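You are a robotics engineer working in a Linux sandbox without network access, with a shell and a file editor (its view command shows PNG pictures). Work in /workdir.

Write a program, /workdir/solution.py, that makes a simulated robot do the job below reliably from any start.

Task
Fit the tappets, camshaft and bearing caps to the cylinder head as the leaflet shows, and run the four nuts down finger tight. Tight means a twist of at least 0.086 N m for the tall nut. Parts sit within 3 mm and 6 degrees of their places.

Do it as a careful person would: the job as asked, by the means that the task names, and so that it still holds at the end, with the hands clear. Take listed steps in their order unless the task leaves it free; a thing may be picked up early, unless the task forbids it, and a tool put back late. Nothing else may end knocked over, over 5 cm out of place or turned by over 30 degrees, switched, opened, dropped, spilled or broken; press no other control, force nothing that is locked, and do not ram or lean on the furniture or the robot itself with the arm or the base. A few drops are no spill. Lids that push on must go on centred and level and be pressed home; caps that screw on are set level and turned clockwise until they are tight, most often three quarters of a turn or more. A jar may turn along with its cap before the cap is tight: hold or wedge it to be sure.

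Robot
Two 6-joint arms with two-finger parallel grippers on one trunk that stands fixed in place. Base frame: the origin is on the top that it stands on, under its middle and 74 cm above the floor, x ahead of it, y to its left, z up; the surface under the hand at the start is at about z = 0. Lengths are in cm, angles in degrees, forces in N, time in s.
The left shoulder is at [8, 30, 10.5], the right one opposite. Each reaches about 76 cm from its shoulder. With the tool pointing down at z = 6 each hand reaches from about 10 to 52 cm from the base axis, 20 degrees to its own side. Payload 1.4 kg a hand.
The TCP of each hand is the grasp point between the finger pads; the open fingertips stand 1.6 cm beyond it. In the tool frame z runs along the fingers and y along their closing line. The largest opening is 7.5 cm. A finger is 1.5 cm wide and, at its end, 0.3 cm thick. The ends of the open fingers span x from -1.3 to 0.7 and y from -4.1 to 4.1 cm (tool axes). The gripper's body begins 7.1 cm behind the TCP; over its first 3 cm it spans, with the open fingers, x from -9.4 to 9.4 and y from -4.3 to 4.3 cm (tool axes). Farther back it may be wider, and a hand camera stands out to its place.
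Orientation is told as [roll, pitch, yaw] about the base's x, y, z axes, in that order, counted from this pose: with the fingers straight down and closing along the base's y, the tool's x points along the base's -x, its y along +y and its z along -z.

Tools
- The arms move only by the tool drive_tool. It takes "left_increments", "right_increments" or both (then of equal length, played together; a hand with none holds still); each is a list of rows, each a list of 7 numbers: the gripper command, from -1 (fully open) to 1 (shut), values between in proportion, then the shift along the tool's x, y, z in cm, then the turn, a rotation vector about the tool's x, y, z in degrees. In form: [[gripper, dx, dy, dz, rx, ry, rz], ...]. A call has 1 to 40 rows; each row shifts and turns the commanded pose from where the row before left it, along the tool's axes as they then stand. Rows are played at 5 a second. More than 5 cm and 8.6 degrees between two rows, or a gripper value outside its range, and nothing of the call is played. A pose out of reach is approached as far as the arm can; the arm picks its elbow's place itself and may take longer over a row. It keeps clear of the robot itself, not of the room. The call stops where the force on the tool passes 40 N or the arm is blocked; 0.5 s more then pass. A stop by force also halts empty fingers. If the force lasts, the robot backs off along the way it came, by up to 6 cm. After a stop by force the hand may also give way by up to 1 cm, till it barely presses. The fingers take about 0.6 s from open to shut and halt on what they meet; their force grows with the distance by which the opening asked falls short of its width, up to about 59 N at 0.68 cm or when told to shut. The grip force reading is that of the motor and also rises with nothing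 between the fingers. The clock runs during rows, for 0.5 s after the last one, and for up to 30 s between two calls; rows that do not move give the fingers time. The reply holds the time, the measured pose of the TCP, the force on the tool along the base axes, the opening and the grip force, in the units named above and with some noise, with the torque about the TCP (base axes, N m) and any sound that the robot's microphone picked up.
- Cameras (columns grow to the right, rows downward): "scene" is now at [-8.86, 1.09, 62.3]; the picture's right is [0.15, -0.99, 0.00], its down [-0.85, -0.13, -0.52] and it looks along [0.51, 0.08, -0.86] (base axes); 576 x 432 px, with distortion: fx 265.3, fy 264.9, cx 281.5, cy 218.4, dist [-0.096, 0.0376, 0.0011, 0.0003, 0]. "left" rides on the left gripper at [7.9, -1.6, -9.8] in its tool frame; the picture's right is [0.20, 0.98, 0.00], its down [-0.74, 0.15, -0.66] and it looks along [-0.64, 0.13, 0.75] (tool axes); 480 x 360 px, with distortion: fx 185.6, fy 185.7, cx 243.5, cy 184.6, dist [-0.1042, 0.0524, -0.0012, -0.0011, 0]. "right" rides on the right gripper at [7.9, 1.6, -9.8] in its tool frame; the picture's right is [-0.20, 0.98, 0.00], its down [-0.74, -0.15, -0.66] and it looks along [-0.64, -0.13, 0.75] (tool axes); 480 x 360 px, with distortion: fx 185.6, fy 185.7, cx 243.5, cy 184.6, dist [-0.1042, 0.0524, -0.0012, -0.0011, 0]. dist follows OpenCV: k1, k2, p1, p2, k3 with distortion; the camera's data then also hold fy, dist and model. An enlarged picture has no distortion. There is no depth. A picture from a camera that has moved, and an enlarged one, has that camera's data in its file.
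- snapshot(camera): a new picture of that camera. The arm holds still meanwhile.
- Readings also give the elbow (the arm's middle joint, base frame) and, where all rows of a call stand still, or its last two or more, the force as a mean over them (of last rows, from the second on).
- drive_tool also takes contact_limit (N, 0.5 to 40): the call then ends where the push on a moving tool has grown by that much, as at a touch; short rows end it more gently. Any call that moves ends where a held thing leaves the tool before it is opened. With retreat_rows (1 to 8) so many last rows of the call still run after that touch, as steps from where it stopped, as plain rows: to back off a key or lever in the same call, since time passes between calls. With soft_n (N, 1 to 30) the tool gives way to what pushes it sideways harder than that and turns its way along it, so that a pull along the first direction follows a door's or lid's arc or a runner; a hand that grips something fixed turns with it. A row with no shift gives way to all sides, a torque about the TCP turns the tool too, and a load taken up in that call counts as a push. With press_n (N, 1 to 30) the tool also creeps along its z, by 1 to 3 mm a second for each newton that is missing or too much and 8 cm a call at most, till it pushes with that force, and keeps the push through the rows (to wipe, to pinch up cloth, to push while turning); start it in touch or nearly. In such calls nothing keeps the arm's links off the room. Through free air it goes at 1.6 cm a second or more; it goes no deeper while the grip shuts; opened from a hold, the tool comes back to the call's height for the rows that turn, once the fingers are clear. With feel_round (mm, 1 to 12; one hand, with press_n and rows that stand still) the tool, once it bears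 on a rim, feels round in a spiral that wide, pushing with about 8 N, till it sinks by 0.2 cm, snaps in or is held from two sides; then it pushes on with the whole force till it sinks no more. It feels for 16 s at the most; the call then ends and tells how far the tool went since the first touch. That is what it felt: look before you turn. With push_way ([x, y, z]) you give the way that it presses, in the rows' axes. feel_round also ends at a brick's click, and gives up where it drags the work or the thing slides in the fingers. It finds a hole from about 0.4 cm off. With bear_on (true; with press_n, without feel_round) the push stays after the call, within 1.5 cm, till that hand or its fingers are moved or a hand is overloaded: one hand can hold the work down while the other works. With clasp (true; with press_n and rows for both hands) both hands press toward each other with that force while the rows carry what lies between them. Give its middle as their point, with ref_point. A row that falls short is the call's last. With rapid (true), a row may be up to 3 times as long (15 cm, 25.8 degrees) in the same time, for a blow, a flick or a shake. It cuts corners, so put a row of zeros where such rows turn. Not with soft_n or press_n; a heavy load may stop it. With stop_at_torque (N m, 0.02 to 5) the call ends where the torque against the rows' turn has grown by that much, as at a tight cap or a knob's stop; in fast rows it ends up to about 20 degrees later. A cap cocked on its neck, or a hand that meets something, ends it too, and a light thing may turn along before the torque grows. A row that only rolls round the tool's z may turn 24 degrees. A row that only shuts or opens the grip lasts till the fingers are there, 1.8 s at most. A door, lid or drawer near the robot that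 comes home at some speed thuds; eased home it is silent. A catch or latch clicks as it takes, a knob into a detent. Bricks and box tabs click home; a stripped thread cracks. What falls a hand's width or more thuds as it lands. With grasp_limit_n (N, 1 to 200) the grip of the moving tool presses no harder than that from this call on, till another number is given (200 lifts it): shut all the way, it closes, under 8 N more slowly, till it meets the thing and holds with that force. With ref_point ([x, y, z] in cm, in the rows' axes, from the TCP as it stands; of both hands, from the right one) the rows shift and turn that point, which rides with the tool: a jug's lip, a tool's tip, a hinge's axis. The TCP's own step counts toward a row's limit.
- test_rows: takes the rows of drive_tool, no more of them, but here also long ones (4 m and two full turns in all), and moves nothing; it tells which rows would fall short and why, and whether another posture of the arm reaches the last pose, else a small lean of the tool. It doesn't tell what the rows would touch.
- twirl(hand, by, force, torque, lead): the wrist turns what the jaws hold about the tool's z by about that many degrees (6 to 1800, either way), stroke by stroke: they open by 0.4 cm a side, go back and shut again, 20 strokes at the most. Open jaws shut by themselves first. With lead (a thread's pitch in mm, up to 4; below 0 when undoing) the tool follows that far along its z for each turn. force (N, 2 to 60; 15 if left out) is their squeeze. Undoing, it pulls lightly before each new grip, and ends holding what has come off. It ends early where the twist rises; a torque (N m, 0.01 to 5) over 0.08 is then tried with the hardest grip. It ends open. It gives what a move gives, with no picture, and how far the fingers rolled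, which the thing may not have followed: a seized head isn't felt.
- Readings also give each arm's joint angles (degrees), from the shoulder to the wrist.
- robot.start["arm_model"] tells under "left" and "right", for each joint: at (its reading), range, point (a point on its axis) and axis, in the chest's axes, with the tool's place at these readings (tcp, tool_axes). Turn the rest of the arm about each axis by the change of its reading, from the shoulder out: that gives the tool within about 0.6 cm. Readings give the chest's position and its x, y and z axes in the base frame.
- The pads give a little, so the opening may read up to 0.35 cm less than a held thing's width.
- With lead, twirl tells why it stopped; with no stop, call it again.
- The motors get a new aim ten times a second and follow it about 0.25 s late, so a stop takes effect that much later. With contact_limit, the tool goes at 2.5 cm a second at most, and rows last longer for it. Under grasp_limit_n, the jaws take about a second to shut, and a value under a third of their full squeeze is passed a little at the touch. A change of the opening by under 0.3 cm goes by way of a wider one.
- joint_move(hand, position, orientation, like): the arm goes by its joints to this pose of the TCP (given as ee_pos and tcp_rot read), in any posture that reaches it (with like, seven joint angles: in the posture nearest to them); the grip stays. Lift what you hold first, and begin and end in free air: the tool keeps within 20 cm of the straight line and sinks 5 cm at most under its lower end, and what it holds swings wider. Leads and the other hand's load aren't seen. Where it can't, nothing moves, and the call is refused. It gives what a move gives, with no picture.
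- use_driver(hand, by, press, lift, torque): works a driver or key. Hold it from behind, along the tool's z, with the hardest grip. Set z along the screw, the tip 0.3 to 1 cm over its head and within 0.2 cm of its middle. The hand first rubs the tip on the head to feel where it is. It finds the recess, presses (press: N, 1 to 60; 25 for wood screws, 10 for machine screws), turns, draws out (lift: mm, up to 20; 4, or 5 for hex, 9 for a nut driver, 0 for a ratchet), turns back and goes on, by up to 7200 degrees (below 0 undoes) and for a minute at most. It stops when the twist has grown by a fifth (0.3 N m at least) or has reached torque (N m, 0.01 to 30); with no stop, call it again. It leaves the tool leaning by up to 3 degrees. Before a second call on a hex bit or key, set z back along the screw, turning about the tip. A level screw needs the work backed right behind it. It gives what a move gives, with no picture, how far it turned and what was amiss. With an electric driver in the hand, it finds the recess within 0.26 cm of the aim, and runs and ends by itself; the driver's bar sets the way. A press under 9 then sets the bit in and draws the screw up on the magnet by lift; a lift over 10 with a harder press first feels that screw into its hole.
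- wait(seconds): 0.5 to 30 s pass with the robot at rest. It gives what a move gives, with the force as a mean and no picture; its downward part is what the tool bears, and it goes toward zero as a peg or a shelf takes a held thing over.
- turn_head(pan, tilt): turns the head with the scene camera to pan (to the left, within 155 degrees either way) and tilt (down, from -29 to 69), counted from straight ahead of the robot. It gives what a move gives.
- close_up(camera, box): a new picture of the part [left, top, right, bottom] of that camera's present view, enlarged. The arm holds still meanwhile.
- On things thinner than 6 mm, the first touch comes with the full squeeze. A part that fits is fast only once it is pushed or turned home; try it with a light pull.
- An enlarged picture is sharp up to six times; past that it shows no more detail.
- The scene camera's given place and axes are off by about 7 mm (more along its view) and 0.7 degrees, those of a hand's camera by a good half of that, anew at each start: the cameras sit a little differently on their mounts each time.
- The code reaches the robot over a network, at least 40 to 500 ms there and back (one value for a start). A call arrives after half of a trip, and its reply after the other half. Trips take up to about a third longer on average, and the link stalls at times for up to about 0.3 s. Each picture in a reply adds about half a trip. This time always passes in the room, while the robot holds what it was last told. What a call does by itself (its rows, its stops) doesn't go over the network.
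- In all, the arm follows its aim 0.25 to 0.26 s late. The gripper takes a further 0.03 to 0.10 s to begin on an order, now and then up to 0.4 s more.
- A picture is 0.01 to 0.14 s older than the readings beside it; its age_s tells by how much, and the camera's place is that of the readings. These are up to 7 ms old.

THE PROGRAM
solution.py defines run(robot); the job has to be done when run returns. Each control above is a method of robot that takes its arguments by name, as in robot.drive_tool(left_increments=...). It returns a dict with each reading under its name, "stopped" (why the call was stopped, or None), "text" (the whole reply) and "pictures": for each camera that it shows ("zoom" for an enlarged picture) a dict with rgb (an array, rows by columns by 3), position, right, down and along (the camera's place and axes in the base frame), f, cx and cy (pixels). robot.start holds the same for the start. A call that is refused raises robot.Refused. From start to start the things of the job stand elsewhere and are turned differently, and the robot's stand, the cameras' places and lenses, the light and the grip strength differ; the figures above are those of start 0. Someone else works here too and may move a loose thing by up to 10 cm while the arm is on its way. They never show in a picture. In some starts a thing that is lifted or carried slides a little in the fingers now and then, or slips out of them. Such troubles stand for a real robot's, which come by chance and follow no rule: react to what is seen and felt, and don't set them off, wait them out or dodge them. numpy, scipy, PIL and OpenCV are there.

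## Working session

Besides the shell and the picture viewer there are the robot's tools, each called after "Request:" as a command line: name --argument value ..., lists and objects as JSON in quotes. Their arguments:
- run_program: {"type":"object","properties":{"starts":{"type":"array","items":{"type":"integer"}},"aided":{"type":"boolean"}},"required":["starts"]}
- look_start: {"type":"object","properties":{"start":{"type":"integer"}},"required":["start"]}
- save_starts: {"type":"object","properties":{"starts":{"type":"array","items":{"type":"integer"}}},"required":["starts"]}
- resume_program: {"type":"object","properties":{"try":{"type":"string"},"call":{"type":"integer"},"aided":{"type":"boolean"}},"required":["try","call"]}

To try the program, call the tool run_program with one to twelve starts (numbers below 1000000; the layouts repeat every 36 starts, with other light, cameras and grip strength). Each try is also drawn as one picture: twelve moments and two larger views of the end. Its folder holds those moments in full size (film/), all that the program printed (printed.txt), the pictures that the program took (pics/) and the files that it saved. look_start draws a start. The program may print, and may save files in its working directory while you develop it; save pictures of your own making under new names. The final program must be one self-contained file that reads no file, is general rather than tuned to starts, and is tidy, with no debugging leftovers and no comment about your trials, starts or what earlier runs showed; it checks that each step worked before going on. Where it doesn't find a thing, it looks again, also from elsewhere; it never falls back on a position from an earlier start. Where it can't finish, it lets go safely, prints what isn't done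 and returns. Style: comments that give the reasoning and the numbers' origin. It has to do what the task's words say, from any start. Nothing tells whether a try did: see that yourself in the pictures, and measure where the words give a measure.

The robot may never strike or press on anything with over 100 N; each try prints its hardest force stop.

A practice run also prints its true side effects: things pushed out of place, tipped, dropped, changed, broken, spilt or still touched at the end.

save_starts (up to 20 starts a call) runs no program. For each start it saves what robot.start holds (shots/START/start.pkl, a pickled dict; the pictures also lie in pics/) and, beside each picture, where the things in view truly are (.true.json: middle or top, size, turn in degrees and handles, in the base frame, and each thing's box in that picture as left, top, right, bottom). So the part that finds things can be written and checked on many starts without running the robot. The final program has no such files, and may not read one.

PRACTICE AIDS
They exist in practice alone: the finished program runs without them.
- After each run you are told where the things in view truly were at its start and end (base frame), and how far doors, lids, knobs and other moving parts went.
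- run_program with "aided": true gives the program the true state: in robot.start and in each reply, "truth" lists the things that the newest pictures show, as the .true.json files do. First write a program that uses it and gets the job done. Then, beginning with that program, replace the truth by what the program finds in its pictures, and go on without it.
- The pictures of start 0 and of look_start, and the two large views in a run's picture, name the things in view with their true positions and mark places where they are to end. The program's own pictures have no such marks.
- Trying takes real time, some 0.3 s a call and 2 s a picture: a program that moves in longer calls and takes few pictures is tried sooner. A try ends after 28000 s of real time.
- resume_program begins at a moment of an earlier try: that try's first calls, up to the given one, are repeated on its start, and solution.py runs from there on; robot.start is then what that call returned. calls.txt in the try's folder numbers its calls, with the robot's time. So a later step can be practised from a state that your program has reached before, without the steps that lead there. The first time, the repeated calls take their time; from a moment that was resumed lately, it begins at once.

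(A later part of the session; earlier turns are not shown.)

```bash
cd /workdir && ls && wc -l src/* && cat src/e_arm.py
```

```text
__pycache__
ba0.py
build.sh
cal0.py
conv.py
cs0.py
dev.py
devrec.py
devtail.py
e1.py
e10.py
e11.py
e12.py
e13.py
e14.py
e15.py
e16.py
e2.py
e3.py
e4.py
e5.py
e6.py
e7.py
e8.py
e9.py
ed.py
ev.py
explib.py
fing0.py
fing1.py
fing2.py
fric0.py
headfit.py
hf2.py
inj.py
inj2.py
kin0.py
mont.py
p1.py
parfit.py
pics
refl.py
replay.py
rl.py
runs
shots
showfits.py
solution.py
src
src_019
src_020
src_022
src_023
src_028
st.py
start0
states
stt.py
t0.py
t1.py
t10.py
t11.py
t12.py
t13.py
t14.py
t15.py
t16.py
t17.py
t18.py
t19.py
t2.py
t20.py
t21.py
t22.py
t23.py
t24.py
t25.py
t26.py
t27.py
t28.py
t29.py
t3.py
t30.py
t31.py
t32.py
t33.py
t34.py
t35.py
t36.py
t37.py
t38.py
t39.py
t4.py
t40.py
t41.py
t42.py
t43.py
t44.py
t45.py
t46.py
t47.py
t48.py
t49.py
t5.py
t50.py
t51.py
t52.py
t53.py
t54.py
t55.py
t56.py
t57.py
t58.py
t59.py
t6.py
t60.py
t61.py
t62.py
t63.py
t64.py
t7.py
t8.py
t9.py
v
   169 src/a_geom.py
   276 src/b_vision.py
   357 src/c_models.py
   103 src/d_chain.py
   356 src/e_arm.py
   121 src/f_eyes.py
   229 src/g_cell.py
   289 src/h_find.py
   156 src/i_plan.py
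   256 src/j_job.py
   114 src/k_nuts.py
   196 src/l_seek.py
   150 src/m_run.py
  2772 total


# ---------------------------------------------------------------- the arm: its bulk and its motion

class Trouble(Exception):
    """A step did not work out; whoever catches it looks again and tries anew."""


def finger_balls():
    """Balls (x, y, z, radius) that fill one finger, y counted from its inner face."""
    balls, z = [], FINGER_TIP - 0.15
    while z > FINGER[-1, 0]:
        back, thick = (np.interp(-z, -FINGER[:, 0], FINGER[:, i]) for i in (1, 2))
        r, step = thick / 2, max(0.4, 0.55 * thick)
        xs = np.linspace(back + r, FINGER_FRONT - r, 2 + int((FINGER_FRONT - back - thick) / step))
        balls += [(x, r, z, r) for x in xs]
        z -= step
    return np.array(balls)


FINGER_BALLS = finger_balls()
# The gripper's plate and motor, and the camera on its stalk, from the robot's description.
HAND_BALLS = np.array([(x, y, -8.7, 2.0) for x in (-7.6, -5.3, -3, -0.7) for y in (-2.6, 0, 2.6)]
                      + [(-4.4, 0, z, 3.4) for z in (-11.5, -14, -16.6)]
                      + [(x, 0, -12, 1.8) for x in (0.5, 3, 5.5)])
CAMERA_RADIUS, LINK_RADIUS = 2.4, 3.8
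MOTOR = 10.0  # the motor of the sideways hinge sticks out this far along that hinge's axis, as pictures of it show


def balls_of(model, step=0.45):
    """Points (x, y, z, 0) spread over the edges of a model's solids."""
    points = []
    for solid in model.solids:
        for face in ConvexHull(solid.corners).simplices:
            for a, b in itertools.combinations(solid.corners[face], 2):
                points += list(np.linspace(a, b, 2 + int(np.linalg.norm(b - a) / step)))
    points = np.array(points)
    points = points[np.unique(np.floor(points / step), axis=0, return_index=True)[1]]
    return np.c_[points, np.zeros(len(points))]


def clearance(centres, radii, solids, floor=0.0, enough=3.0):
    """For each row of balls the least gap to the solids and the level `floor`, counted up to `enough`."""
    flat = centres.reshape(-1, 3)
    gaps = np.minimum(centres[..., 2] - radii - floor, enough).ravel()
    radii = np.broadcast_to(radii, centres.shape[:-1]).ravel()
    rise = flat[:, 2] - radii - enough
    order = np.argsort(rise)
    for solid in solids:
        low, high = solid.corners.min(0), solid.corners.max(0)
        near = order[:np.searchsorted(rise, high[2], sorter=order)]
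        for axis in (1, 0):
            near = near[np.abs(flat[near, axis] - (low[axis] + high[axis]) / 2)
                        < (high[axis] - low[axis]) / 2 + radii[near] + enough]
        if len(near):
            outside = np.linalg.norm(np.maximum(np.maximum(low - flat[near], flat[near] - high), 0), axis=1)
            inside = solid.distance(flat[near])
            distance = np.where(outside > 0, np.maximum(outside, inside), inside)
            gaps[near] = np.minimum(gaps[near], distance - radii[near])
    return gaps.reshape(centres.shape[:-1]).min(-1)


def way_of(corners):
    """Postures from corner to corner, without the first, at most 1.5 cm apart at the hand."""
    return np.concatenate([np.linspace(a, b, 2 + int(np.abs((b - a) * LEVERS).sum() / 1.5))[1:]
                           for a, b in zip(corners, corners[1:])])


def apart(q, other):
    """Roughly by how many cm postures differ from another."""
    return np.linalg.norm((q - other) * LEVERS, axis=-1)


def drawn_back(T, distance):
    """Tool poses moved as nearly upward as they can be without a finger brushing what lies between the two."""
    way = unit(Z - T[..., 2:3, 1] * T[..., :3, 1])
    return poses(T[..., :3, 3] + distance * way, T[..., :3, :3])


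LEVERS = np.radians([40, 35, 30, 22, 17, 10])  # cm that the hand's far parts move for a degree of each joint
FRICTION = np.array([0.22, 0.62, 0.5, 0.3, 0.38, 0.35])  # degrees by which each joint trails its command
PLAY = np.array([0.135, 0, 0, 0, 0.035, 0.04])  # degrees by which a link trails its motor; weight holds the others
STIFFNESS = np.array([80, 80, 80, 10, 10, 10]) * 100 * np.pi / 180  # N cm for a degree off the command
WIDEST = 7.5


class Arm:
    """One arm. Postures are in motor degrees; tool poses are true ones, as far as the calibration knows."""

    def __init__(self, robot, side):
        self.robot, self.side = robot, side
        self.chain = Chain(robot.start, side)
        self.q = self.first_q = self.chain.solve(read_pose(robot.start, side))
        self.play = np.zeros(6)
        self.note(robot.start)
        self.aim = self.q.copy()  # the commanded posture, which the robot keeps but does not tell
        self.asked, self.left_over = WIDEST, np.eye(4)
        self.told_mount = inv(read_pose(robot.start, side)) @ View(robot.start["pictures"][side]).read
        self.mount = self.told_mount
        self.errors = np.zeros(13)  # six joint offsets, the give of four joints under the hand's weight, a shift
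        self.load = None  # the balls of a held thing, in the tool's axes
        self.weight, self.weight_at = 0.0, np.zeros(3)
        self.adrift = False  # a stop has made the command uncertain
        self.snags = []  # postures in which a grasp has lately failed

    def note_pose(self, T):
        q = self.chain.solve(T)
        self.q, self.play = q, np.clip(self.play - (q - self.q), -PLAY, PLAY)

    def note(self, reply):
        self.note_pose(read_pose(reply, self.side))
        self.opening = reply[self.side + "_opening"]

    def bent(self, q, errors=None):
        """The true joint angles at motor angles q."""
        errors = self.errors if errors is None else errors
        joints, R = self.chain.frame(q)
        hand = joints[..., 3, :] + 6 * R[..., 2]
        hinge = spin(2, q[..., 0])[..., 1]
        axes = np.stack([hinge, hinge, hinge, (R @ spin(2, -q[..., 5]))[..., 0]], -2)
        levers = (np.cross(hand[..., None, :] - joints, -Z) * axes).sum(-1)
        true = q + errors[:6]
        true[..., 1:5] += errors[6:10] * levers
        return true

    def tool(self, q=None, errors=None):
        errors = self.errors if errors is None else errors
        return pose(errors[10:]) @ self.chain.tool(self.bent(self.q + self.play if q is None else q, errors))

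    def posture(self, T):
        q = true = self.chain.solve(pose(-self.errors[10:]) @ T)
        for _ in range(2):
            q = true - (self.bent(q) - q)
        return q

    def skeleton(self, q, motor):
        """The true places of the joints and of a point so far along the wrist's motor, and the tool's axes."""
        q = self.bent(q)
        joints, R = self.chain.frame(q)
        end = joints[..., 3, :] - motor * (R @ spin(2, -q[..., 5]))[..., 0]
        return np.concatenate([joints, end[..., None, :]], -2) + self.errors[10:], R

    def balls(self, q, opening, load=None):
        """Centres (postures x balls x 3) and radii of the balls that fill the hand, and centres along the arm."""
        fingers = [FINGER_BALLS * [1, s, 1, 1] + [0, s * opening / 2, 0, 0] for s in (-1, 1)]
        own = np.concatenate(fingers + [HAND_BALLS, [np.r_[self.mount[:3, 3], CAMERA_RADIUS]]]
                             + ([] if load is None else [load]))
        joints, R = self.skeleton(np.atleast_2d(q), MOTOR - 3)
        hand = joints[:, 3:4] + (own[:, :3] + self.chain.reach) @ R.transpose(0, 2, 1)
        links = [np.linspace(joints[:, i], joints[:, i + 1], n, axis=1) for i, n in enumerate((6, 7, 2, 3))]
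        return hand, own[:, 3], np.concatenate(links, 1)

    def gaps(self, q, solids, opening=None, load=None, tips=0.0):
        """For each posture the least gap to the solids and the mat, and from the hand to its own arm.

        The fingertips and the load are credited with `tips` cm above the mat, where they are meant to come near it.
        """
        hand, radii, links = self.balls(q, self.opening if opening is None else opening, load)
        floor = np.where(radii < 0.4, -tips, 0.0)
        own = [self.chain.base + z * Z for z in (2, 6, 10)]
        own = np.concatenate([np.broadcast_to(own, (len(links), 3, 3)), links[:, :5]], 1)
        from_own = np.linalg.norm(hand[:, ::2, None] - own[:, None], axis=-1).min(-1) - radii[::2]
        return np.minimum.reduce([clearance(hand, radii, solids, floor), clearance(links[:, 2:], LINK_RADIUS, solids),
                                  from_own.min(-1) - LINK_RADIUS - 2.5])

    def solids(self, q=None):
        """This arm as others have to see it."""
        q = self.q if q is None else q
        joints, T = self.skeleton(q, MOTOR - 4)[0], self.tool(q)
        links = [drum(a - 4 * unit(b - a), b + 4 * unit(b - a), 4.8, 8) for a, b in zip(joints, joints[1:])]
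        hand = [box((-9.4, 1), (-6.5, 6.5), (-19, -5)), drum(self.mount[:3, 3] + X, (0, 0, -12), 2.6, 8)]
        foot = drum(self.chain.base, self.chain.base + 13 * Z, 5.5, 8)
        return [foot] + links + moved(hand + Fingers(self.opening).screens, T)

    def give(self, q, force, point=(0, 0, 0)):
        """Degrees by which the command must lead q for a point of the tool to bear with that force (N)."""
        arm = self.chain.tool(q)[:3, :3] @ np.asarray(point, float)
        return self.chain.jacobian(q).T @ np.r_[force, np.cross(arm, force)] / STIFFNESS

    def command(self, q):
        """The command that holds the arm at q with its load."""
        return q + self.give(q, self.weight * Z, self.weight_at) if self.weight else q

    def rows(self, postures, openings):
        """The rows through postures, and what their rounding leaves over. The robot counts in hundredths, and
        rows add up, so each row makes good the rounding of the one before."""
        tools, scale = self.chain.tool(np.array(postures)), np.r_[1, 1, 1, np.degrees([1, 1, 1])]
        T, rows = tools[0] @ self.left_over, []
        for target, opening in zip(tools[1:], openings):
            row = (gap(T, target) * scale).round(2)
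            T = nudge(T, row / scale)
            rows.append([float(1 - 2 * opening / WIDEST), *row.tolist()])
        return rows, inv(tools[-1]) @ T

    def barred(self, aims, opening):
        """The first posture on a way at which the robot's own guard against touching itself would halt, or None."""
        path = np.r_[[self.aim], way_of([self.aim, *aims])]
        path = path[np.linspace(0, len(path) - 1, min(len(path), 41)).round().astype(int)]
        reply = self.robot.test_rows(**{self.side + "_increments": self.rows(path, [opening] * len(path))[0]})
        short = re.search(r"row (\d+)", reply["text"])
        return path[int(short[1])] if short else None

    def drive(self, aims, openings=None, step=3.0, **options):
        """Play commanded postures, in rows of at most `step` cm. Tells whether the robot stopped early."""
        path, asked = [self.aim], []
        for i, aim in enumerate(aims):
            aim = np.clip(aim, self.chain.limits[:, 0] + 0.2, self.chain.limits[:, 1] - 0.2)
            self.asked = self.asked if openings is None else openings[i]
            for n in itertools.count(1):
                part = np.linspace(path[-1], aim, n + 1)
                T = self.chain.tool(part)
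                steps = np.array([gap(a, b) for a, b in zip(T, T[1:])]).reshape(-1, 2, 3)
                if (np.linalg.norm(steps, axis=-1) < (step, np.radians(8.4))).all():  # a row may turn by 8.6 degrees
                    break
            path += list(part[1:])
            asked += [self.asked] * n
        rows, self.left_over = self.rows(path, asked)
        for first in range(0, len(rows), 40):
            chunk = rows[first:first + 40]
            reply = self.robot.drive_tool(**{self.side + "_increments": chunk}, **options)
            self.note(reply)
            self.aim = path[first + len(chunk)]
            if reply["stopped"] or "out of reach" in reply["text"]:
                slipped = self.load is not None and "left the tool" in reply["text"]
                self.weight *= not slipped
                self.aim, self.adrift = self.command(self.q), True  # after a stop it lies about where the tool is
                if slipped:
                    raise Trouble("a part slipped out of the fingers")
                return True
        return False

    def aims_for(self, postures):
        """The commands for a move along postures: each joint's leads by its friction, so that it arrives."""
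        aims, before = [], self.q + self.play
        lead = np.clip(self.aim - self.command(before), -FRICTION, FRICTION)
        for q in postures:
            moves = np.abs(q - before) > 0.12
            lead = np.where(moves, (FRICTION + PLAY) * np.sign(q - before), 0.7 * lead)
            aims.append(self.command(q) + lead)
            before = np.where(moves, q, before)
        return aims

    def glide(self, postures, step=3.0, **options):
        return self.drive(self.aims_for(postures), step=step, **options)

    def straight(self, T, step=1.5, **options):
        """Move the tool in a straight line to T."""
        start = self.tool()
        d = gap(start, T)
        n = 1 + int(max(np.linalg.norm(d[:3]) / step, np.degrees(np.linalg.norm(d[3:])) / 6))
        postures = self.posture(np.array([nudge(start, d * (i + 1) / n) for i in range(n)]))
        if np.isnan(postures).any():
            raise Trouble("a straight move leaves the arm's reach")
        return self.glide(postures, step=2 * step, **options)

    def settle(self, T, tolerance=0.06, tries=4):
        """Come to rest at T in free air. A dying shake frees each joint from its friction."""
        q = self.posture(T)
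        if np.isnan(q).any():
            raise Trouble("a pose is out of the arm's reach")
        for _ in range(tries):
            rest = self.command(q)
            self.drive([rest + (-1) ** i * FRICTION * (2 - 0.17 * i) for i in range(8)] + [rest])
            # The arm now stands at its command, so a difference is an error in what we hold the command to be.
            off, self.play, self.adrift = self.q - q, np.zeros(6), False
            self.aim = self.aim + np.where(np.abs(off) > FRICTION, 0.9, 0.4) * off
            miss = self.tool()[:3, 3] - T[:3, 3]
            if np.linalg.norm(miss * [1, 1, 0.4]) < tolerance:
                break

    def land(self, T, tolerance=0.06, tries=5):
        """Come down onto T. The joints stop short by their friction, but by the same each time that they come
        from the same side: so back off and come again, with the miss taken off."""
        q = self.posture(T)
        back = self.posture(up(T, 0.7)) - q
        if np.isnan(back).any():
            raise Trouble("a pose is out of the arm's reach")
        back = np.where(back < 0, -1, 1) * np.maximum(np.abs(back), 0.5)
        lead = -np.sign(back) * (FRICTION + PLAY)
        for _ in range(tries):
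            rest = self.command(q)
            self.drive([rest + back - lead] * 2 + [rest + back / 2 + lead, rest + lead, rest + lead])
            lead -= 0.5 * (self.q + self.play - q)
            if np.linalg.norm((self.tool() - T)[:3, 3] * [1, 1, 0.15]) < tolerance:
                break

    def push(self, start, end, step=0.4, **options):
        """Go on as far as from one tool pose to the other, the command keeping its present lead."""
        d = gap(start, end)
        n = 1 + int(max(np.linalg.norm(d[:3]) / step, np.degrees(np.linalg.norm(d[3:])) / 6))
        postures = self.posture(np.array([nudge(start, d * i / n) for i in range(n + 1)]))
        if np.isnan(postures).any():
            raise Trouble("a straight move leaves the arm's reach")
        return self.drive(self.aim + postures[1:] - postures[0], **options)

    def lower(self, T):
        """Push down to the height of T. Where friction or a rim holds the tool back, the command goes on by up to
        7 mm, which is about 6 N. Tells how far above T the tool has stayed."""
        for most in (np.inf, 0.35, 0.35):
            above = self.tool()[2, 3] - T[2, 3]
            if above > 0.15:
                self.push(up(T, above), up(T, above - min(above, most)), 0.3)
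        return self.tool()[2, 3] - T[2, 3]

    def grip(self, opening, rows=4, **options):
        self.drive([self.aim] * rows, [opening] * rows, **options)

    def unload(self):
        """Leave the load's weight to what it rests on, or the hand would spring up as it opens."""
        if self.weight:
            bearing = self.command(self.q) - self.q
            self.weight = 0.0
            self.drive(np.linspace(self.aim, self.aim - bearing, 5))

    def route(self, goal, solids, margin=1.5, opening=None, onward=()):
        """Corner postures of a free way to the goal, or None. Near its ends it may be as tight as they are.

        The robot's guard has to allow it, and the postures `onward` too; where it halts one way, no other is tried.
        """
        start, rng, halts = self.q, np.random.default_rng(0), []
        ends = self.gaps(np.array([start, goal]), solids, opening, self.load)

        def free(corners):
            q, whole = way_of([start, *corners]), way_of([start, *corners, *onward])
            if any(apart(whole, halt).min() < min(2, apart(start, halt) / 2) for halt in halts):
                return False
            far = [np.abs((q - end) * LEVERS).sum(1) for end in (start, goal)]
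            need = np.minimum(margin, np.minimum(ends[0] + 0.1 * far[0], ends[1] + 0.1 * far[1]) - 0.25)
            if any((self.gaps(q[i::3], solids, opening, self.load) < need[i::3]).any() for i in range(min(3, len(q)))):
                return False
            halt = self.barred(self.aims_for([*corners, *onward]), self.asked if opening is None else opening)
            if halt is not None:
                halts.append(halt)
            return halt is None

        if free([goal]):
            return [goal]
        # Detours: two postures along the way, raised at the shoulder and otherwise varied.
        for spread in (0.5, 1.0, 2.0):
            share = np.sort(rng.choice([0, 0, 0.3, 0.5, 0.7, 1, 1], (150, 2)), axis=1)[..., None]
            change = rng.normal(0, spread, (150, 1, 6)) * [3, 6, 10, 12, 6, 12] - [0, 12 * spread, 0, 0, 0, 0]
            vias = start + share * (goal - start) + change + rng.normal(0, 3 * spread, (150, 2, 6))
            vias = np.clip(vias, self.chain.limits[:, 0] + 4, self.chain.limits[:, 1] - 4)
            vias = vias[self.gaps(vias.reshape(-1, 6), solids, opening, self.load).reshape(-1, 2).min(1) > margin]
            ways = [[a, b, goal] for a, b in vias]
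            for way in sorted(ways, key=lambda way: apart(np.array(way), [start, *way[:-1]]).sum()):
                if len(halts) < 20 and free(way):
                    return way
        return None

    def travel(self, goal, solids, margin=1.5, step=3.5):
        way = None if np.isnan(goal).any() else self.route(goal, solids, margin)
        if way is None:
            raise Trouble(f"no free way for the {self.side} arm")
        if self.glide(way, step):
            raise Trouble(f"the {self.side} arm was stopped on its way")
```

```bash
cd /workdir && cat src/g_cell.py
```

```text
# ---------------------------------------------------------------- the work cell: what stands where

SIDES = {"left": 1, "right": -1}
# The camera's pole with its foot and the strip that it hides behind itself, and the plates that the arms stand on.
STAND = [drum((0, 0, 0), (0, 0, 5), 5.3, 12), drum((0, 0, 0), (-8, 0, 36), 2.6, 8)]
STAND += [box((-35, -9), (-1.5, 1.5), (0, 45))]
STAND += [box((1.5, 9.1), (y - 10.2, y + 10.2), (0, 0.8)) for y in (-30, 30)]
# Until the parts are found, any spot of the mat may hold one, the camshaft's sprocket being the tallest.
ANY_PART = [box((-20, 80), (-80, 80), (0, 5.5))]
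EITHER_WAY = (np.eye(4), flat_pose(0, 2.5, 0, 180))  # the head's plate looks the same end for end


def on_plane(view, pixels, z):
    """Where the rays through the pixels meet the level z, and which of them go down at all."""
    rays = view.ray(pixels) @ view.pose[:3, :3].T
    down = rays[..., 2] < -0.05
    return view.pose[:3, 3] + rays * ((z - view.pose[2, 3]) / np.minimum(rays[..., 2], -0.05))[..., None], down


def grid_of(view):
    return np.stack(np.meshgrid(np.arange(view.size[0]), np.arange(view.size[1])), -1)


def head_in(view, model):
    """The head in a view from the pole, found by the two red ends of its plate."""
    r, g, b = np.log(view.soft(0.6) + 12).transpose(2, 0, 1)
    red = cv2.dilate(((r - g > 0.35) & (g - b < 0.3)).astype(np.uint8), np.ones((2, 2)))
    ends = [(x, y, 0.6) for x in np.arange(-5.5, 6) for y in (-14.3, -13.3, 15.9, 16.9)]
    beside = [(x, y, 0.6) for x in np.arange(-5.5, 6) for y in (-18, -6, 8, 20.5)]
    places = np.array([(x, y, 0) for x in np.arange(5, 55.0) for y in np.arange(-35, 36.0)])
    ranked = []
    for yaw in range(0, 180, 5):
        pixels = view.pixel(apply(inv(view.pose), places[:, None] + np.r_[ends, beside] @ about(Z, yaw).T))
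        u, v = np.clip(np.rint(pixels).astype(int), 0, view.size - 1).transpose(2, 0, 1)
        hits = red[v, u].reshape(len(places), 2, -1, 4).mean(2)
        # Each end counts by its root, so that two half hidden ends beat one patch of something red.
        score = np.sqrt(hits[:, 0, :2].mean(1)) + np.sqrt(hits[:, 0, 2:].mean(1)) - 2 * hits[:, 1].mean(1)
        ranked.append((score.max(), yaw, places[score.argmax()]))
    guesses = [inv(view.pose) @ flat_pose(*at, yaw) @ T for _, yaw, at in best_first(ranked)[:5] for T in EITHER_WAY]
    return search(view, model, guesses, prior_of((3, 3, 1), (1, 1, 6)), 4.0, tries=6)


def levelled(T):
    """The nearest pose that stands upright on the mat."""
    return flat_pose(T[0, 3], T[1, 3], 0, yaw_of(T[:3, 0]))


def postures_at(arm, points, lean, side, roll):
    """The postures, where it has any, for the tool at the points, its tip leaning outward and sideways, and rolled."""
    bearing = np.degrees(np.arctan2(*(points - arm.chain.base)[:, 1::-1].T))
    q = arm.posture(poses(points, spin(2, bearing) @ spin(1, -lean) @ TOOL_DOWN @ spin(0, side) @ spin(2, roll)))
    return q[arm.chain.room(q) > 3]


def parked(arm, bearing=20.0):
    """The arm folded up over its own corner, turned outward by the bearing."""
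    return np.array([SIDES[arm.side] * bearing, -25, 115, 65, 90, 0])


class Part:
    """A loose part: lying at `rests`, or held by `arm` at `held` in the tool's axes."""

    def __init__(self, model, rests, sure=0.0, askew=False):
        self.model, self.rests = model, rests
        self.sure = sure  # by how much its fits so far, added up, have beaten those of it turned over
        self.handled = False
        self.arm = self.held = None
        self.place = None  # its place on the head, once it is fitted there
        self.askew = askew  # it has fallen onto something and may lean any way
        self.threaded = self.snug = self.tight = False  # of a nut: it has run down some, met the cap, and been checked

    @property
    def pose(self):
        return self.arm.tool() @ self.held if self.arm else self.rests

    @property
    def middle(self):
        return apply(self.pose, self.model.middle)

    def solids(self):
        return moved(self.model.solids, self.pose)


class Cell:
    """The robot and everything it knows of the table."""

    def __init__(self, robot):
        self.robot = robot
        self.arms = {side: Arm(robot, side) for side in SIDES}
        self.eyes = {side: Eye(robot, side, arm) for side, arm in self.arms.items()}
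        self.eyes["scene"] = Eye(robot, "scene")
        self.head_model, self.leaflet_model = Head(), Leaflet()
        self.calibration = self.leaflet = self.mat = None
        self.parts = []
        self.unknown = ANY_PART
        self.rng = np.random.default_rng(1)

    @property
    def head(self):
        return self.calibration.head

    def fixtures(self):
        solids = list(STAND)
        if self.calibration:
            solids += moved(self.head_model.bulk + rest_solids(), self.head)
        if self.leaflet is not None:
            solids += moved(self.leaflet_model.solids, self.leaflet)
        if self.mat is not None:  # a wall stands along the mat's far edge
            far = min(apply(inv(self.head), self.mat.corners)[:, 0].max(), 47.0) - 1
            solids.append(box((far, far + 10), (-120, 120), (0, 120)).moved(self.head))
        return solids

    def part_solids(self, but=None):
        return [solid for part in self.parts if part is not but for solid in part.solids()]

    def other(self, arm):
        return next(other for other in self.arms.values() if other is not arm)

    def obstacles(self, arm, but=None, others=None):
        """All that is in an arm's way; `others` is a posture that the other arm will have by then."""
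        loose = [s for part in self.parts if part is not but and not part.arm for s in part.solids()]
        return self.fixtures() + loose + self.unknown + self.other(arm).solids(others)

    def park(self, arm, bearing=20.0):
        goal = parked(arm, bearing)
        if np.abs(arm.q - goal).max() > 3:
            arm.travel(goal, self.obstacles(arm), 2.5)
        if arm.adrift:
            arm.settle(arm.tool(goal), 0.15, 3)

    def aim_scene(self, pan, tilt=60.0):
        self.robot.turn_head(pan=float(pan), tilt=float(tilt))
        return self.eyes["scene"].snapshot()

    def find_head(self):
        eye = self.eyes["scene"]
        for pan in (0, 30, -30, 60, -60):
            view = self.aim_scene(pan)
            fit = head_in(view, self.head_model)
            if fit.score < 0.55:
                continue
            rough = view.pose @ fit.T
            view = eye.zoom(apply(rough, self.head_model.plate.corners), 5.0)
            guesses = [inv(view.pose) @ rough @ T for T in EITHER_WAY]
            fit = search(view, self.head_model, guesses, prior_of(2, 2), 2.0)
            if fit.score > 0.6:
                self.calibration = Calibration(self.eyes, levelled(view.pose @ fit.T))
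                self.calibration.add(view, fit)
                self.calibration.solve()
                return
        raise Trouble("the cylinder head is not to be seen")

    def sight_fingers(self, arm):
        """Pin the hand camera's place against the open fingers."""
        model = Fingers(arm.opening)
        tips = [(x, s * model.half, z) for s in (-1, 1) for x, z in ((0.6, 1.5), (-2.7, -1), (0.6, -4))]
        view = self.eyes[arm.side].zoom(apply(arm.tool(), tips), 1.5)
        T = inv(arm.mount)
        reach = 1.2 * view.f / np.linalg.norm(T[:3, 3])
        starts = [swung(view, T, shift) for _, shift in best_shifts(view, model, T, reach, count=2)]
        fit = max((fit_edges(view, model, start, prior_of(0.4, 0.4), 12, (), T) for start in starts + [T]),
                  key=lambda fit: fit.score)
        if fit.score > 0.6:
            self.calibration.add(view, fit, of_head=False)
        return fit

    def bodies(self, but=None):
        """The parts, the rest and the head, without the margins that keep a hand off them."""
        solids = rest_solids() + self.head_model.solids * (but is not self.head_model)
        return self.part_solids(but) + moved(solids, self.head)

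    def screens(self, view, but=None):
        """What may hide a thing from a view, in its camera's axes."""
        return moved(self.bodies(but), inv(view.pose)) + view.fingers

    def sight_head(self, arm, near=None, unsure=False):
        """Fit the head in a hand's camera, note the sighting, and give the head's pose as this arm has it."""
        eye = self.eyes[arm.side]
        if near is None:
            view = eye.zoom(apply(self.head, self.head_model.edges(10 * Z).arrays()[0]), 1.0, 0.7 if unsure else 0.5)
        else:
            view = eye.zoom(near, 7.0, 0.5)
        T, screens = inv(view.pose) @ self.head, self.screens(view, self.head_model)
        middle = apply(inv(T), view.ray(view.size / 2) * np.linalg.norm(apply(T, 7 * Z)) * 0.9)
        if unsure:  # the roll joint has the largest error
            guesses = [inv(arm.mount) @ pose(R=about(Z, roll)) @ arm.mount @ T for roll in (0, -3, 3, -6, 6)]
            fit = search(view, self.head_model, guesses, prior_of(2, 4), 4.0, screens, point=middle)
        else:
            # Fitted parts may hide most of it; the calibration then has to make up for what does not show.
            point = middle if near is None else apply(inv(self.head), near)
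            prior = prior_of(0.7, 1.5) if near is None else prior_at(T, 0.15, 0.5, point)
            fit = search(view, self.head_model, [T], prior, 1.0 if near is None else 0.5, screens, 2, point)
        self.shown(view, self.head_model, fit, screens)  # dev
        if fit.score < 0.6 or fit.count < (100 if near is None else 20):
            return None
        self.calibration.add(view, fit)
        return view.pose @ fit.T

    def calibrate(self, arm, count=6):
        """Look at the head from postures that differ as much as they can, at first from well away."""
        self.sight_fingers(arm)
        n, rng, eye = 1500, self.rng, self.eyes[arm.side]
        points = apply(self.head, rng.uniform((-18, -22, 4), (8, 22, 22), (n, 3)))
        q = postures_at(arm, points, rng.uniform(-5, 40, n), rng.normal(0, 10, n), rng.uniform(-100, 100, n))
        marks = apply(self.head, [(x, y, 8) for x in (-4, 4) for y in (-11, -6, 0, 6, 13)])
        cameras = arm.tool(q) @ arm.mount
        pixels = np.array([eye.pixels(marks, camera)[0] for camera in cameras])
        facing = (np.abs(pixels / eye.size - (0.5, 0.35)) < 0.27).all(-1).mean(1)
        q = q[(facing > 0.55) & (cameras[:, 2, 3] > 17)]
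        done = []
        for _ in range(2 * count):
            solids = self.obstacles(arm)
            margin = 2.9 if len(done) < 2 else 2.0
            unlike = np.min([np.linalg.norm((q - p) / [20, 15, 20, 15, 10, 50], axis=1) for p in done], axis=0) \
                if done else arm.tool(q)[:, 2, 3]
            unlike[arm.gaps(q, solids) < margin] = -1
            if len(done) == count or unlike.max() < 0:
                break
            goal, q = q[unlike.argmax()], np.delete(q, unlike.argmax(), 0)
            if arm.route(goal, solids, margin) is None:
                continue
            arm.travel(goal, solids, margin)
            if self.sight_head(arm, unsure=len(done) < 4) is not None:
                done.append(goal)
                self.calibration.solve()
        if len(done) < 3:
            raise Trouble(f"the {arm.side} camera does not make out the head")
```

```bash
cd /workdir && cat src/i_plan.py
```

```text
# ---------------------------------------------------------------- planning which hand takes what where

RISE = 4.0  # a hand comes down onto a part and leaves it straight, over this height
MOVE = 3.0  # the cost of setting a part down and taking it up again, against 0.2 to 1.5 for an awkward posture
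WIDE, NARROW = 1.6, 0.8  # by how much the fingers open beyond a part: with room to spare, and without


def reach_costs(arm, tools):
    """What tool poses cost by how near the joints come to their limits; endless where the arm can't get.

    Near full stretch the joints' friction moves the tool the most, so that costs too. So do a low hand, and one near
    the pole, where the robot's guard may halt it.
    """
    q = arm.posture(np.array([tools, up(tools, RISE), drawn_back(tools, RISE)]))
    room = arm.chain.room(q).min(0)
    stretch = np.clip(70 - q[0, ..., 2], 0, None) / 50
    low = np.clip(np.degrees(np.arccos(np.clip(-tools[..., 2, 2], -1, 1))) - 30, 0, None) / 20
    pole = np.clip(17 - np.linalg.norm(tools[..., :2, 3], axis=-1), 0, None) / 5
    snags = sum(1.5 * np.exp(-(apart(q[0], snag) / 10) ** 2) for snag in arm.snags)
    costs = 3 / np.maximum(room, 2) + np.abs(q[0, ..., 5]) / 150 + stretch + low + pole + snags
    return np.where(room > 2, costs, np.inf)


def room_costs(arm, tools, opening, solids, slack=0.0):
    """What tool poses cost by how near the hand comes to other things on its way down and up."""
    costs, slanting = np.zeros(len(tools)), np.abs(tools[:, 2, 1]) > 0.05
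    for way, height in [(up, 0), *itertools.product((up, drawn_back), (RISE / 4, RISE / 2, RISE))]:
        for some in np.array_split(np.flatnonzero((costs < np.inf) & (slanting | (way is up))), 1 + len(tools) // 300):
            if len(some):
                gaps = arm.gaps(arm.posture(way(tools[some], height)), solids, opening, tips=0.8) + slack
                costs[some] = np.maximum(costs[some], np.where(gaps > 0.1, 0.15 / np.clip(gaps, 0.1, 1), np.inf))
    return costs


class Move:
    """An arm takes a part with the tool at `grasp` in the part's axes, which is about `hold` in those axes after
    their `turn`. It is brought to `end`, which is goal number `goal` or, if that is None, a stop on the way."""

    def __init__(self, cost, arm, grasp, turn, hold, opening, end, goal):
        self.cost, self.arm, self.grasp, self.turn, self.hold = cost, arm, grasp, turn, hold
        self.opening, self.end, self.goal = opening, end, goal


class Planner(Finder):
    """Chooses holds, and stops on the mat where one hold or one arm can't do the whole way."""

    def __init__(self, robot):
        super().__init__(robot)
        self.setbacks = 0  # of the step in hand; each makes the choice more random, so that it doesn't repeat itself

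    def slots(self, part, count, lies):
        """Random free spots on the mat that the pole's camera sees: the part's poses there, and which lie each has."""
        model, n, rng = part.model, 6 * count, self.rng
        spots, kinds = rng.uniform((8, -45, 0), (50, 45, 0), (n, 3)), rng.integers(len(lies), size=n)
        slots = np.array([lying(model, lies[kind], rng.uniform(0, 360), spot) for spot, kind in zip(spots, kinds)])
        balls = balls_of(model, 1.5)[:, :3] @ slots[:, :3, :3].transpose(0, 2, 1) + slots[:, None, :3, 3]
        solids = self.fixtures() + self.part_solids(part)
        solids += [s for arm in self.arms.values() for s in arm.solids(parked(arm))]
        free = (clearance(balls, 0.0, solids, -9) > 2.5) & (self.mat.distance(balls).max(1) < -8)
        free &= in_sight(self.eyes["scene"].where()[:3, 3], spots + Z, solids)
        return slots[free][:count], kinds[free][:count]

    def allowances(self, part):
        """For ever tighter spots: skews, which are poses a little off the part's own, for it gives way as the
        fingers close on it; and a slack (cm), for the soft arm lets a finger brush past what is next to the part."""
        if part.model is self.camshaft:  # it only rolls, but may be held by less of the fingertips
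            skews = [up(part.pose, rise) @ pose(R=about(Y, roll)) for rise in (0, 0.2, 0.4) for roll in (0, 5)]
        else:
            turns = self.rng.uniform(-1, 1, (30, 3)) * np.radians([13, 13, 4 if part.model is self.cap else 18])
            centred = pose(-part.middle) @ part.pose
            skews = [pose(part.middle + self.rng.uniform(0, 0.3) * Z, turn(t)) @ centred for t in turns]
        return [([], 0.0), (skews, 0.0), (skews, 0.3)]

    def allowed(self, arm, tool, opening):
        """Close to the robot's own feet, ask it whether it would go there, and a little nearer still."""
        feet = np.array([np.zeros(3)] + [other.chain.base for other in self.arms.values()]) - tool[:3, 3]
        toward = feet[np.linalg.norm(feet, axis=1).argmin()]
        if np.linalg.norm(toward) > 24:
            return True
        nearer = pose(0.3 * unit(toward)) @ tool
        q = arm.posture(np.array([drawn_back(tool, RISE), nearer, up(nearer, RISE)]))
        return np.isfinite(q).all() and arm.route(q[0], self.obstacles(arm), 1.5, opening, q[1:]) is not None

    def plan(self, part, grips, goals, slots=(), skews=(), slack=0.0, extra=0.0):
        """The first move of the cheapest way to any goal, or None; `extra` is what each goal costs in itself.

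        Reach is quickly reckoned for all stations; room is slow to check, so only for those on the best way so far.
        """
        arms = list(self.arms.values())
        stations = np.array([part.pose, *skews, *goals, *slots])[:, None] @ grips.turns
        first = 1 + len(skews)
        tools = stations[:, None] @ grips.holds[:, None]
        costs = np.array([reach_costs(arm, tools) for arm in arms])  # by arm, station, hold and turn
        costs += grips.efforts[:, None] / 2 + self.rng.uniform(0, 0.5 * self.setbacks, costs.shape)
        costs[:, 1:first] += 0.5
        solids = [self.obstacles(arm, part) for arm in arms]
        openings = [grips.width + (NARROW if self.on_head(T) or (skews and i < first) else WIDE)
                    for i, T in enumerate(stations[:, 0])]
        ends = np.full(len(stations), np.inf)
        ends[first:first + len(goals)] = extra
        checked = set()
        while True:
            best, value = costs.min(-1), ends
            for _ in range(4):
                arrivals = (best + value[:, None])[:, first:]
                ways = best + arrivals.min(1)[:, None] + MOVE
                value = np.where(ends < np.inf, ends, ways.min((0, 2)))
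            moves, here = [], value[:first].argmin()
            cost = value[here]
            if cost == np.inf:
                return None
            while ends[here] == np.inf:
                a, hold = np.unravel_index(ways[:, here].argmin(), ways[:, here].shape)
                moves.append((a, hold, here, first + arrivals[a, :, hold].argmin()))
                here = moves[-1][3]
            new = {(a, station) for a, _, *both in moves for station in both} - checked
            if not new:
                a, hold, i, j = moves[0]
                start, end = ((k, hold, costs[a, k, hold].argmin()) for k in (i, j))
                barred = [at for at in (start, end) if not self.allowed(arms[a], tools[at], openings[at[0]])]
                if not barred:
                    return Move(cost, arms[a], inv(part.pose) @ tools[start], grips.turns[start[2]], grips.holds[hold],
                                openings[i], stations[j, end[2]], j - first if ends[j] < np.inf else None)
                costs[a][barred[0]] = np.inf
            for a, i in new:
                near = np.isfinite(costs[a, i])
                costs[a, i, near] += room_costs(arms[a], tools[i, near], openings[i], solids[a], slack * (i < first))
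            checked |= new

    def upright(self, part):
        return part.model is self.camshaft or angle_between(part.pose[:3, 2], Z) < 25

    def plan_with_stops(self, part, goal):
        for skews, slack in self.allowances(part):
            count = (200 if part.model is self.camshaft else 40) * (2 if skews else 1)
            move = self.plan(part, part.model.grips, [goal], self.slots(part, count, part.model.waits)[0], skews, slack)
            if move:
                return move
        return None

    def plan_righting(self, part):
        """A move toward standing a toppled part on the mat, and how it will lie after that move."""
        for allowance, (grips, ends, waits) in itertools.product(self.allowances(part), part.model.righting(part.pose)):
            goals, kinds = self.slots(part, 120, [release for release, _ in ends])
            tilts = np.array([angle_between(release[2, :3] * np.sign(release[2] @ lie[2]), lie[2, :3])
                              for release, lie in ends])
            move = self.plan(part, grips, goals, self.slots(part, 50, waits)[0], *allowance, tilts[kinds] / 15)
            if move and move.goal is None:
                return move, move.end
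            if move:
                release, lie = ends[kinds[move.goal]]
                yaw = yaw_of((goals[move.goal] @ inv(release))[:3, 0])
                return move, lying(part.model, lie, yaw, apply(move.end, part.model.middle))
        return None, None
```

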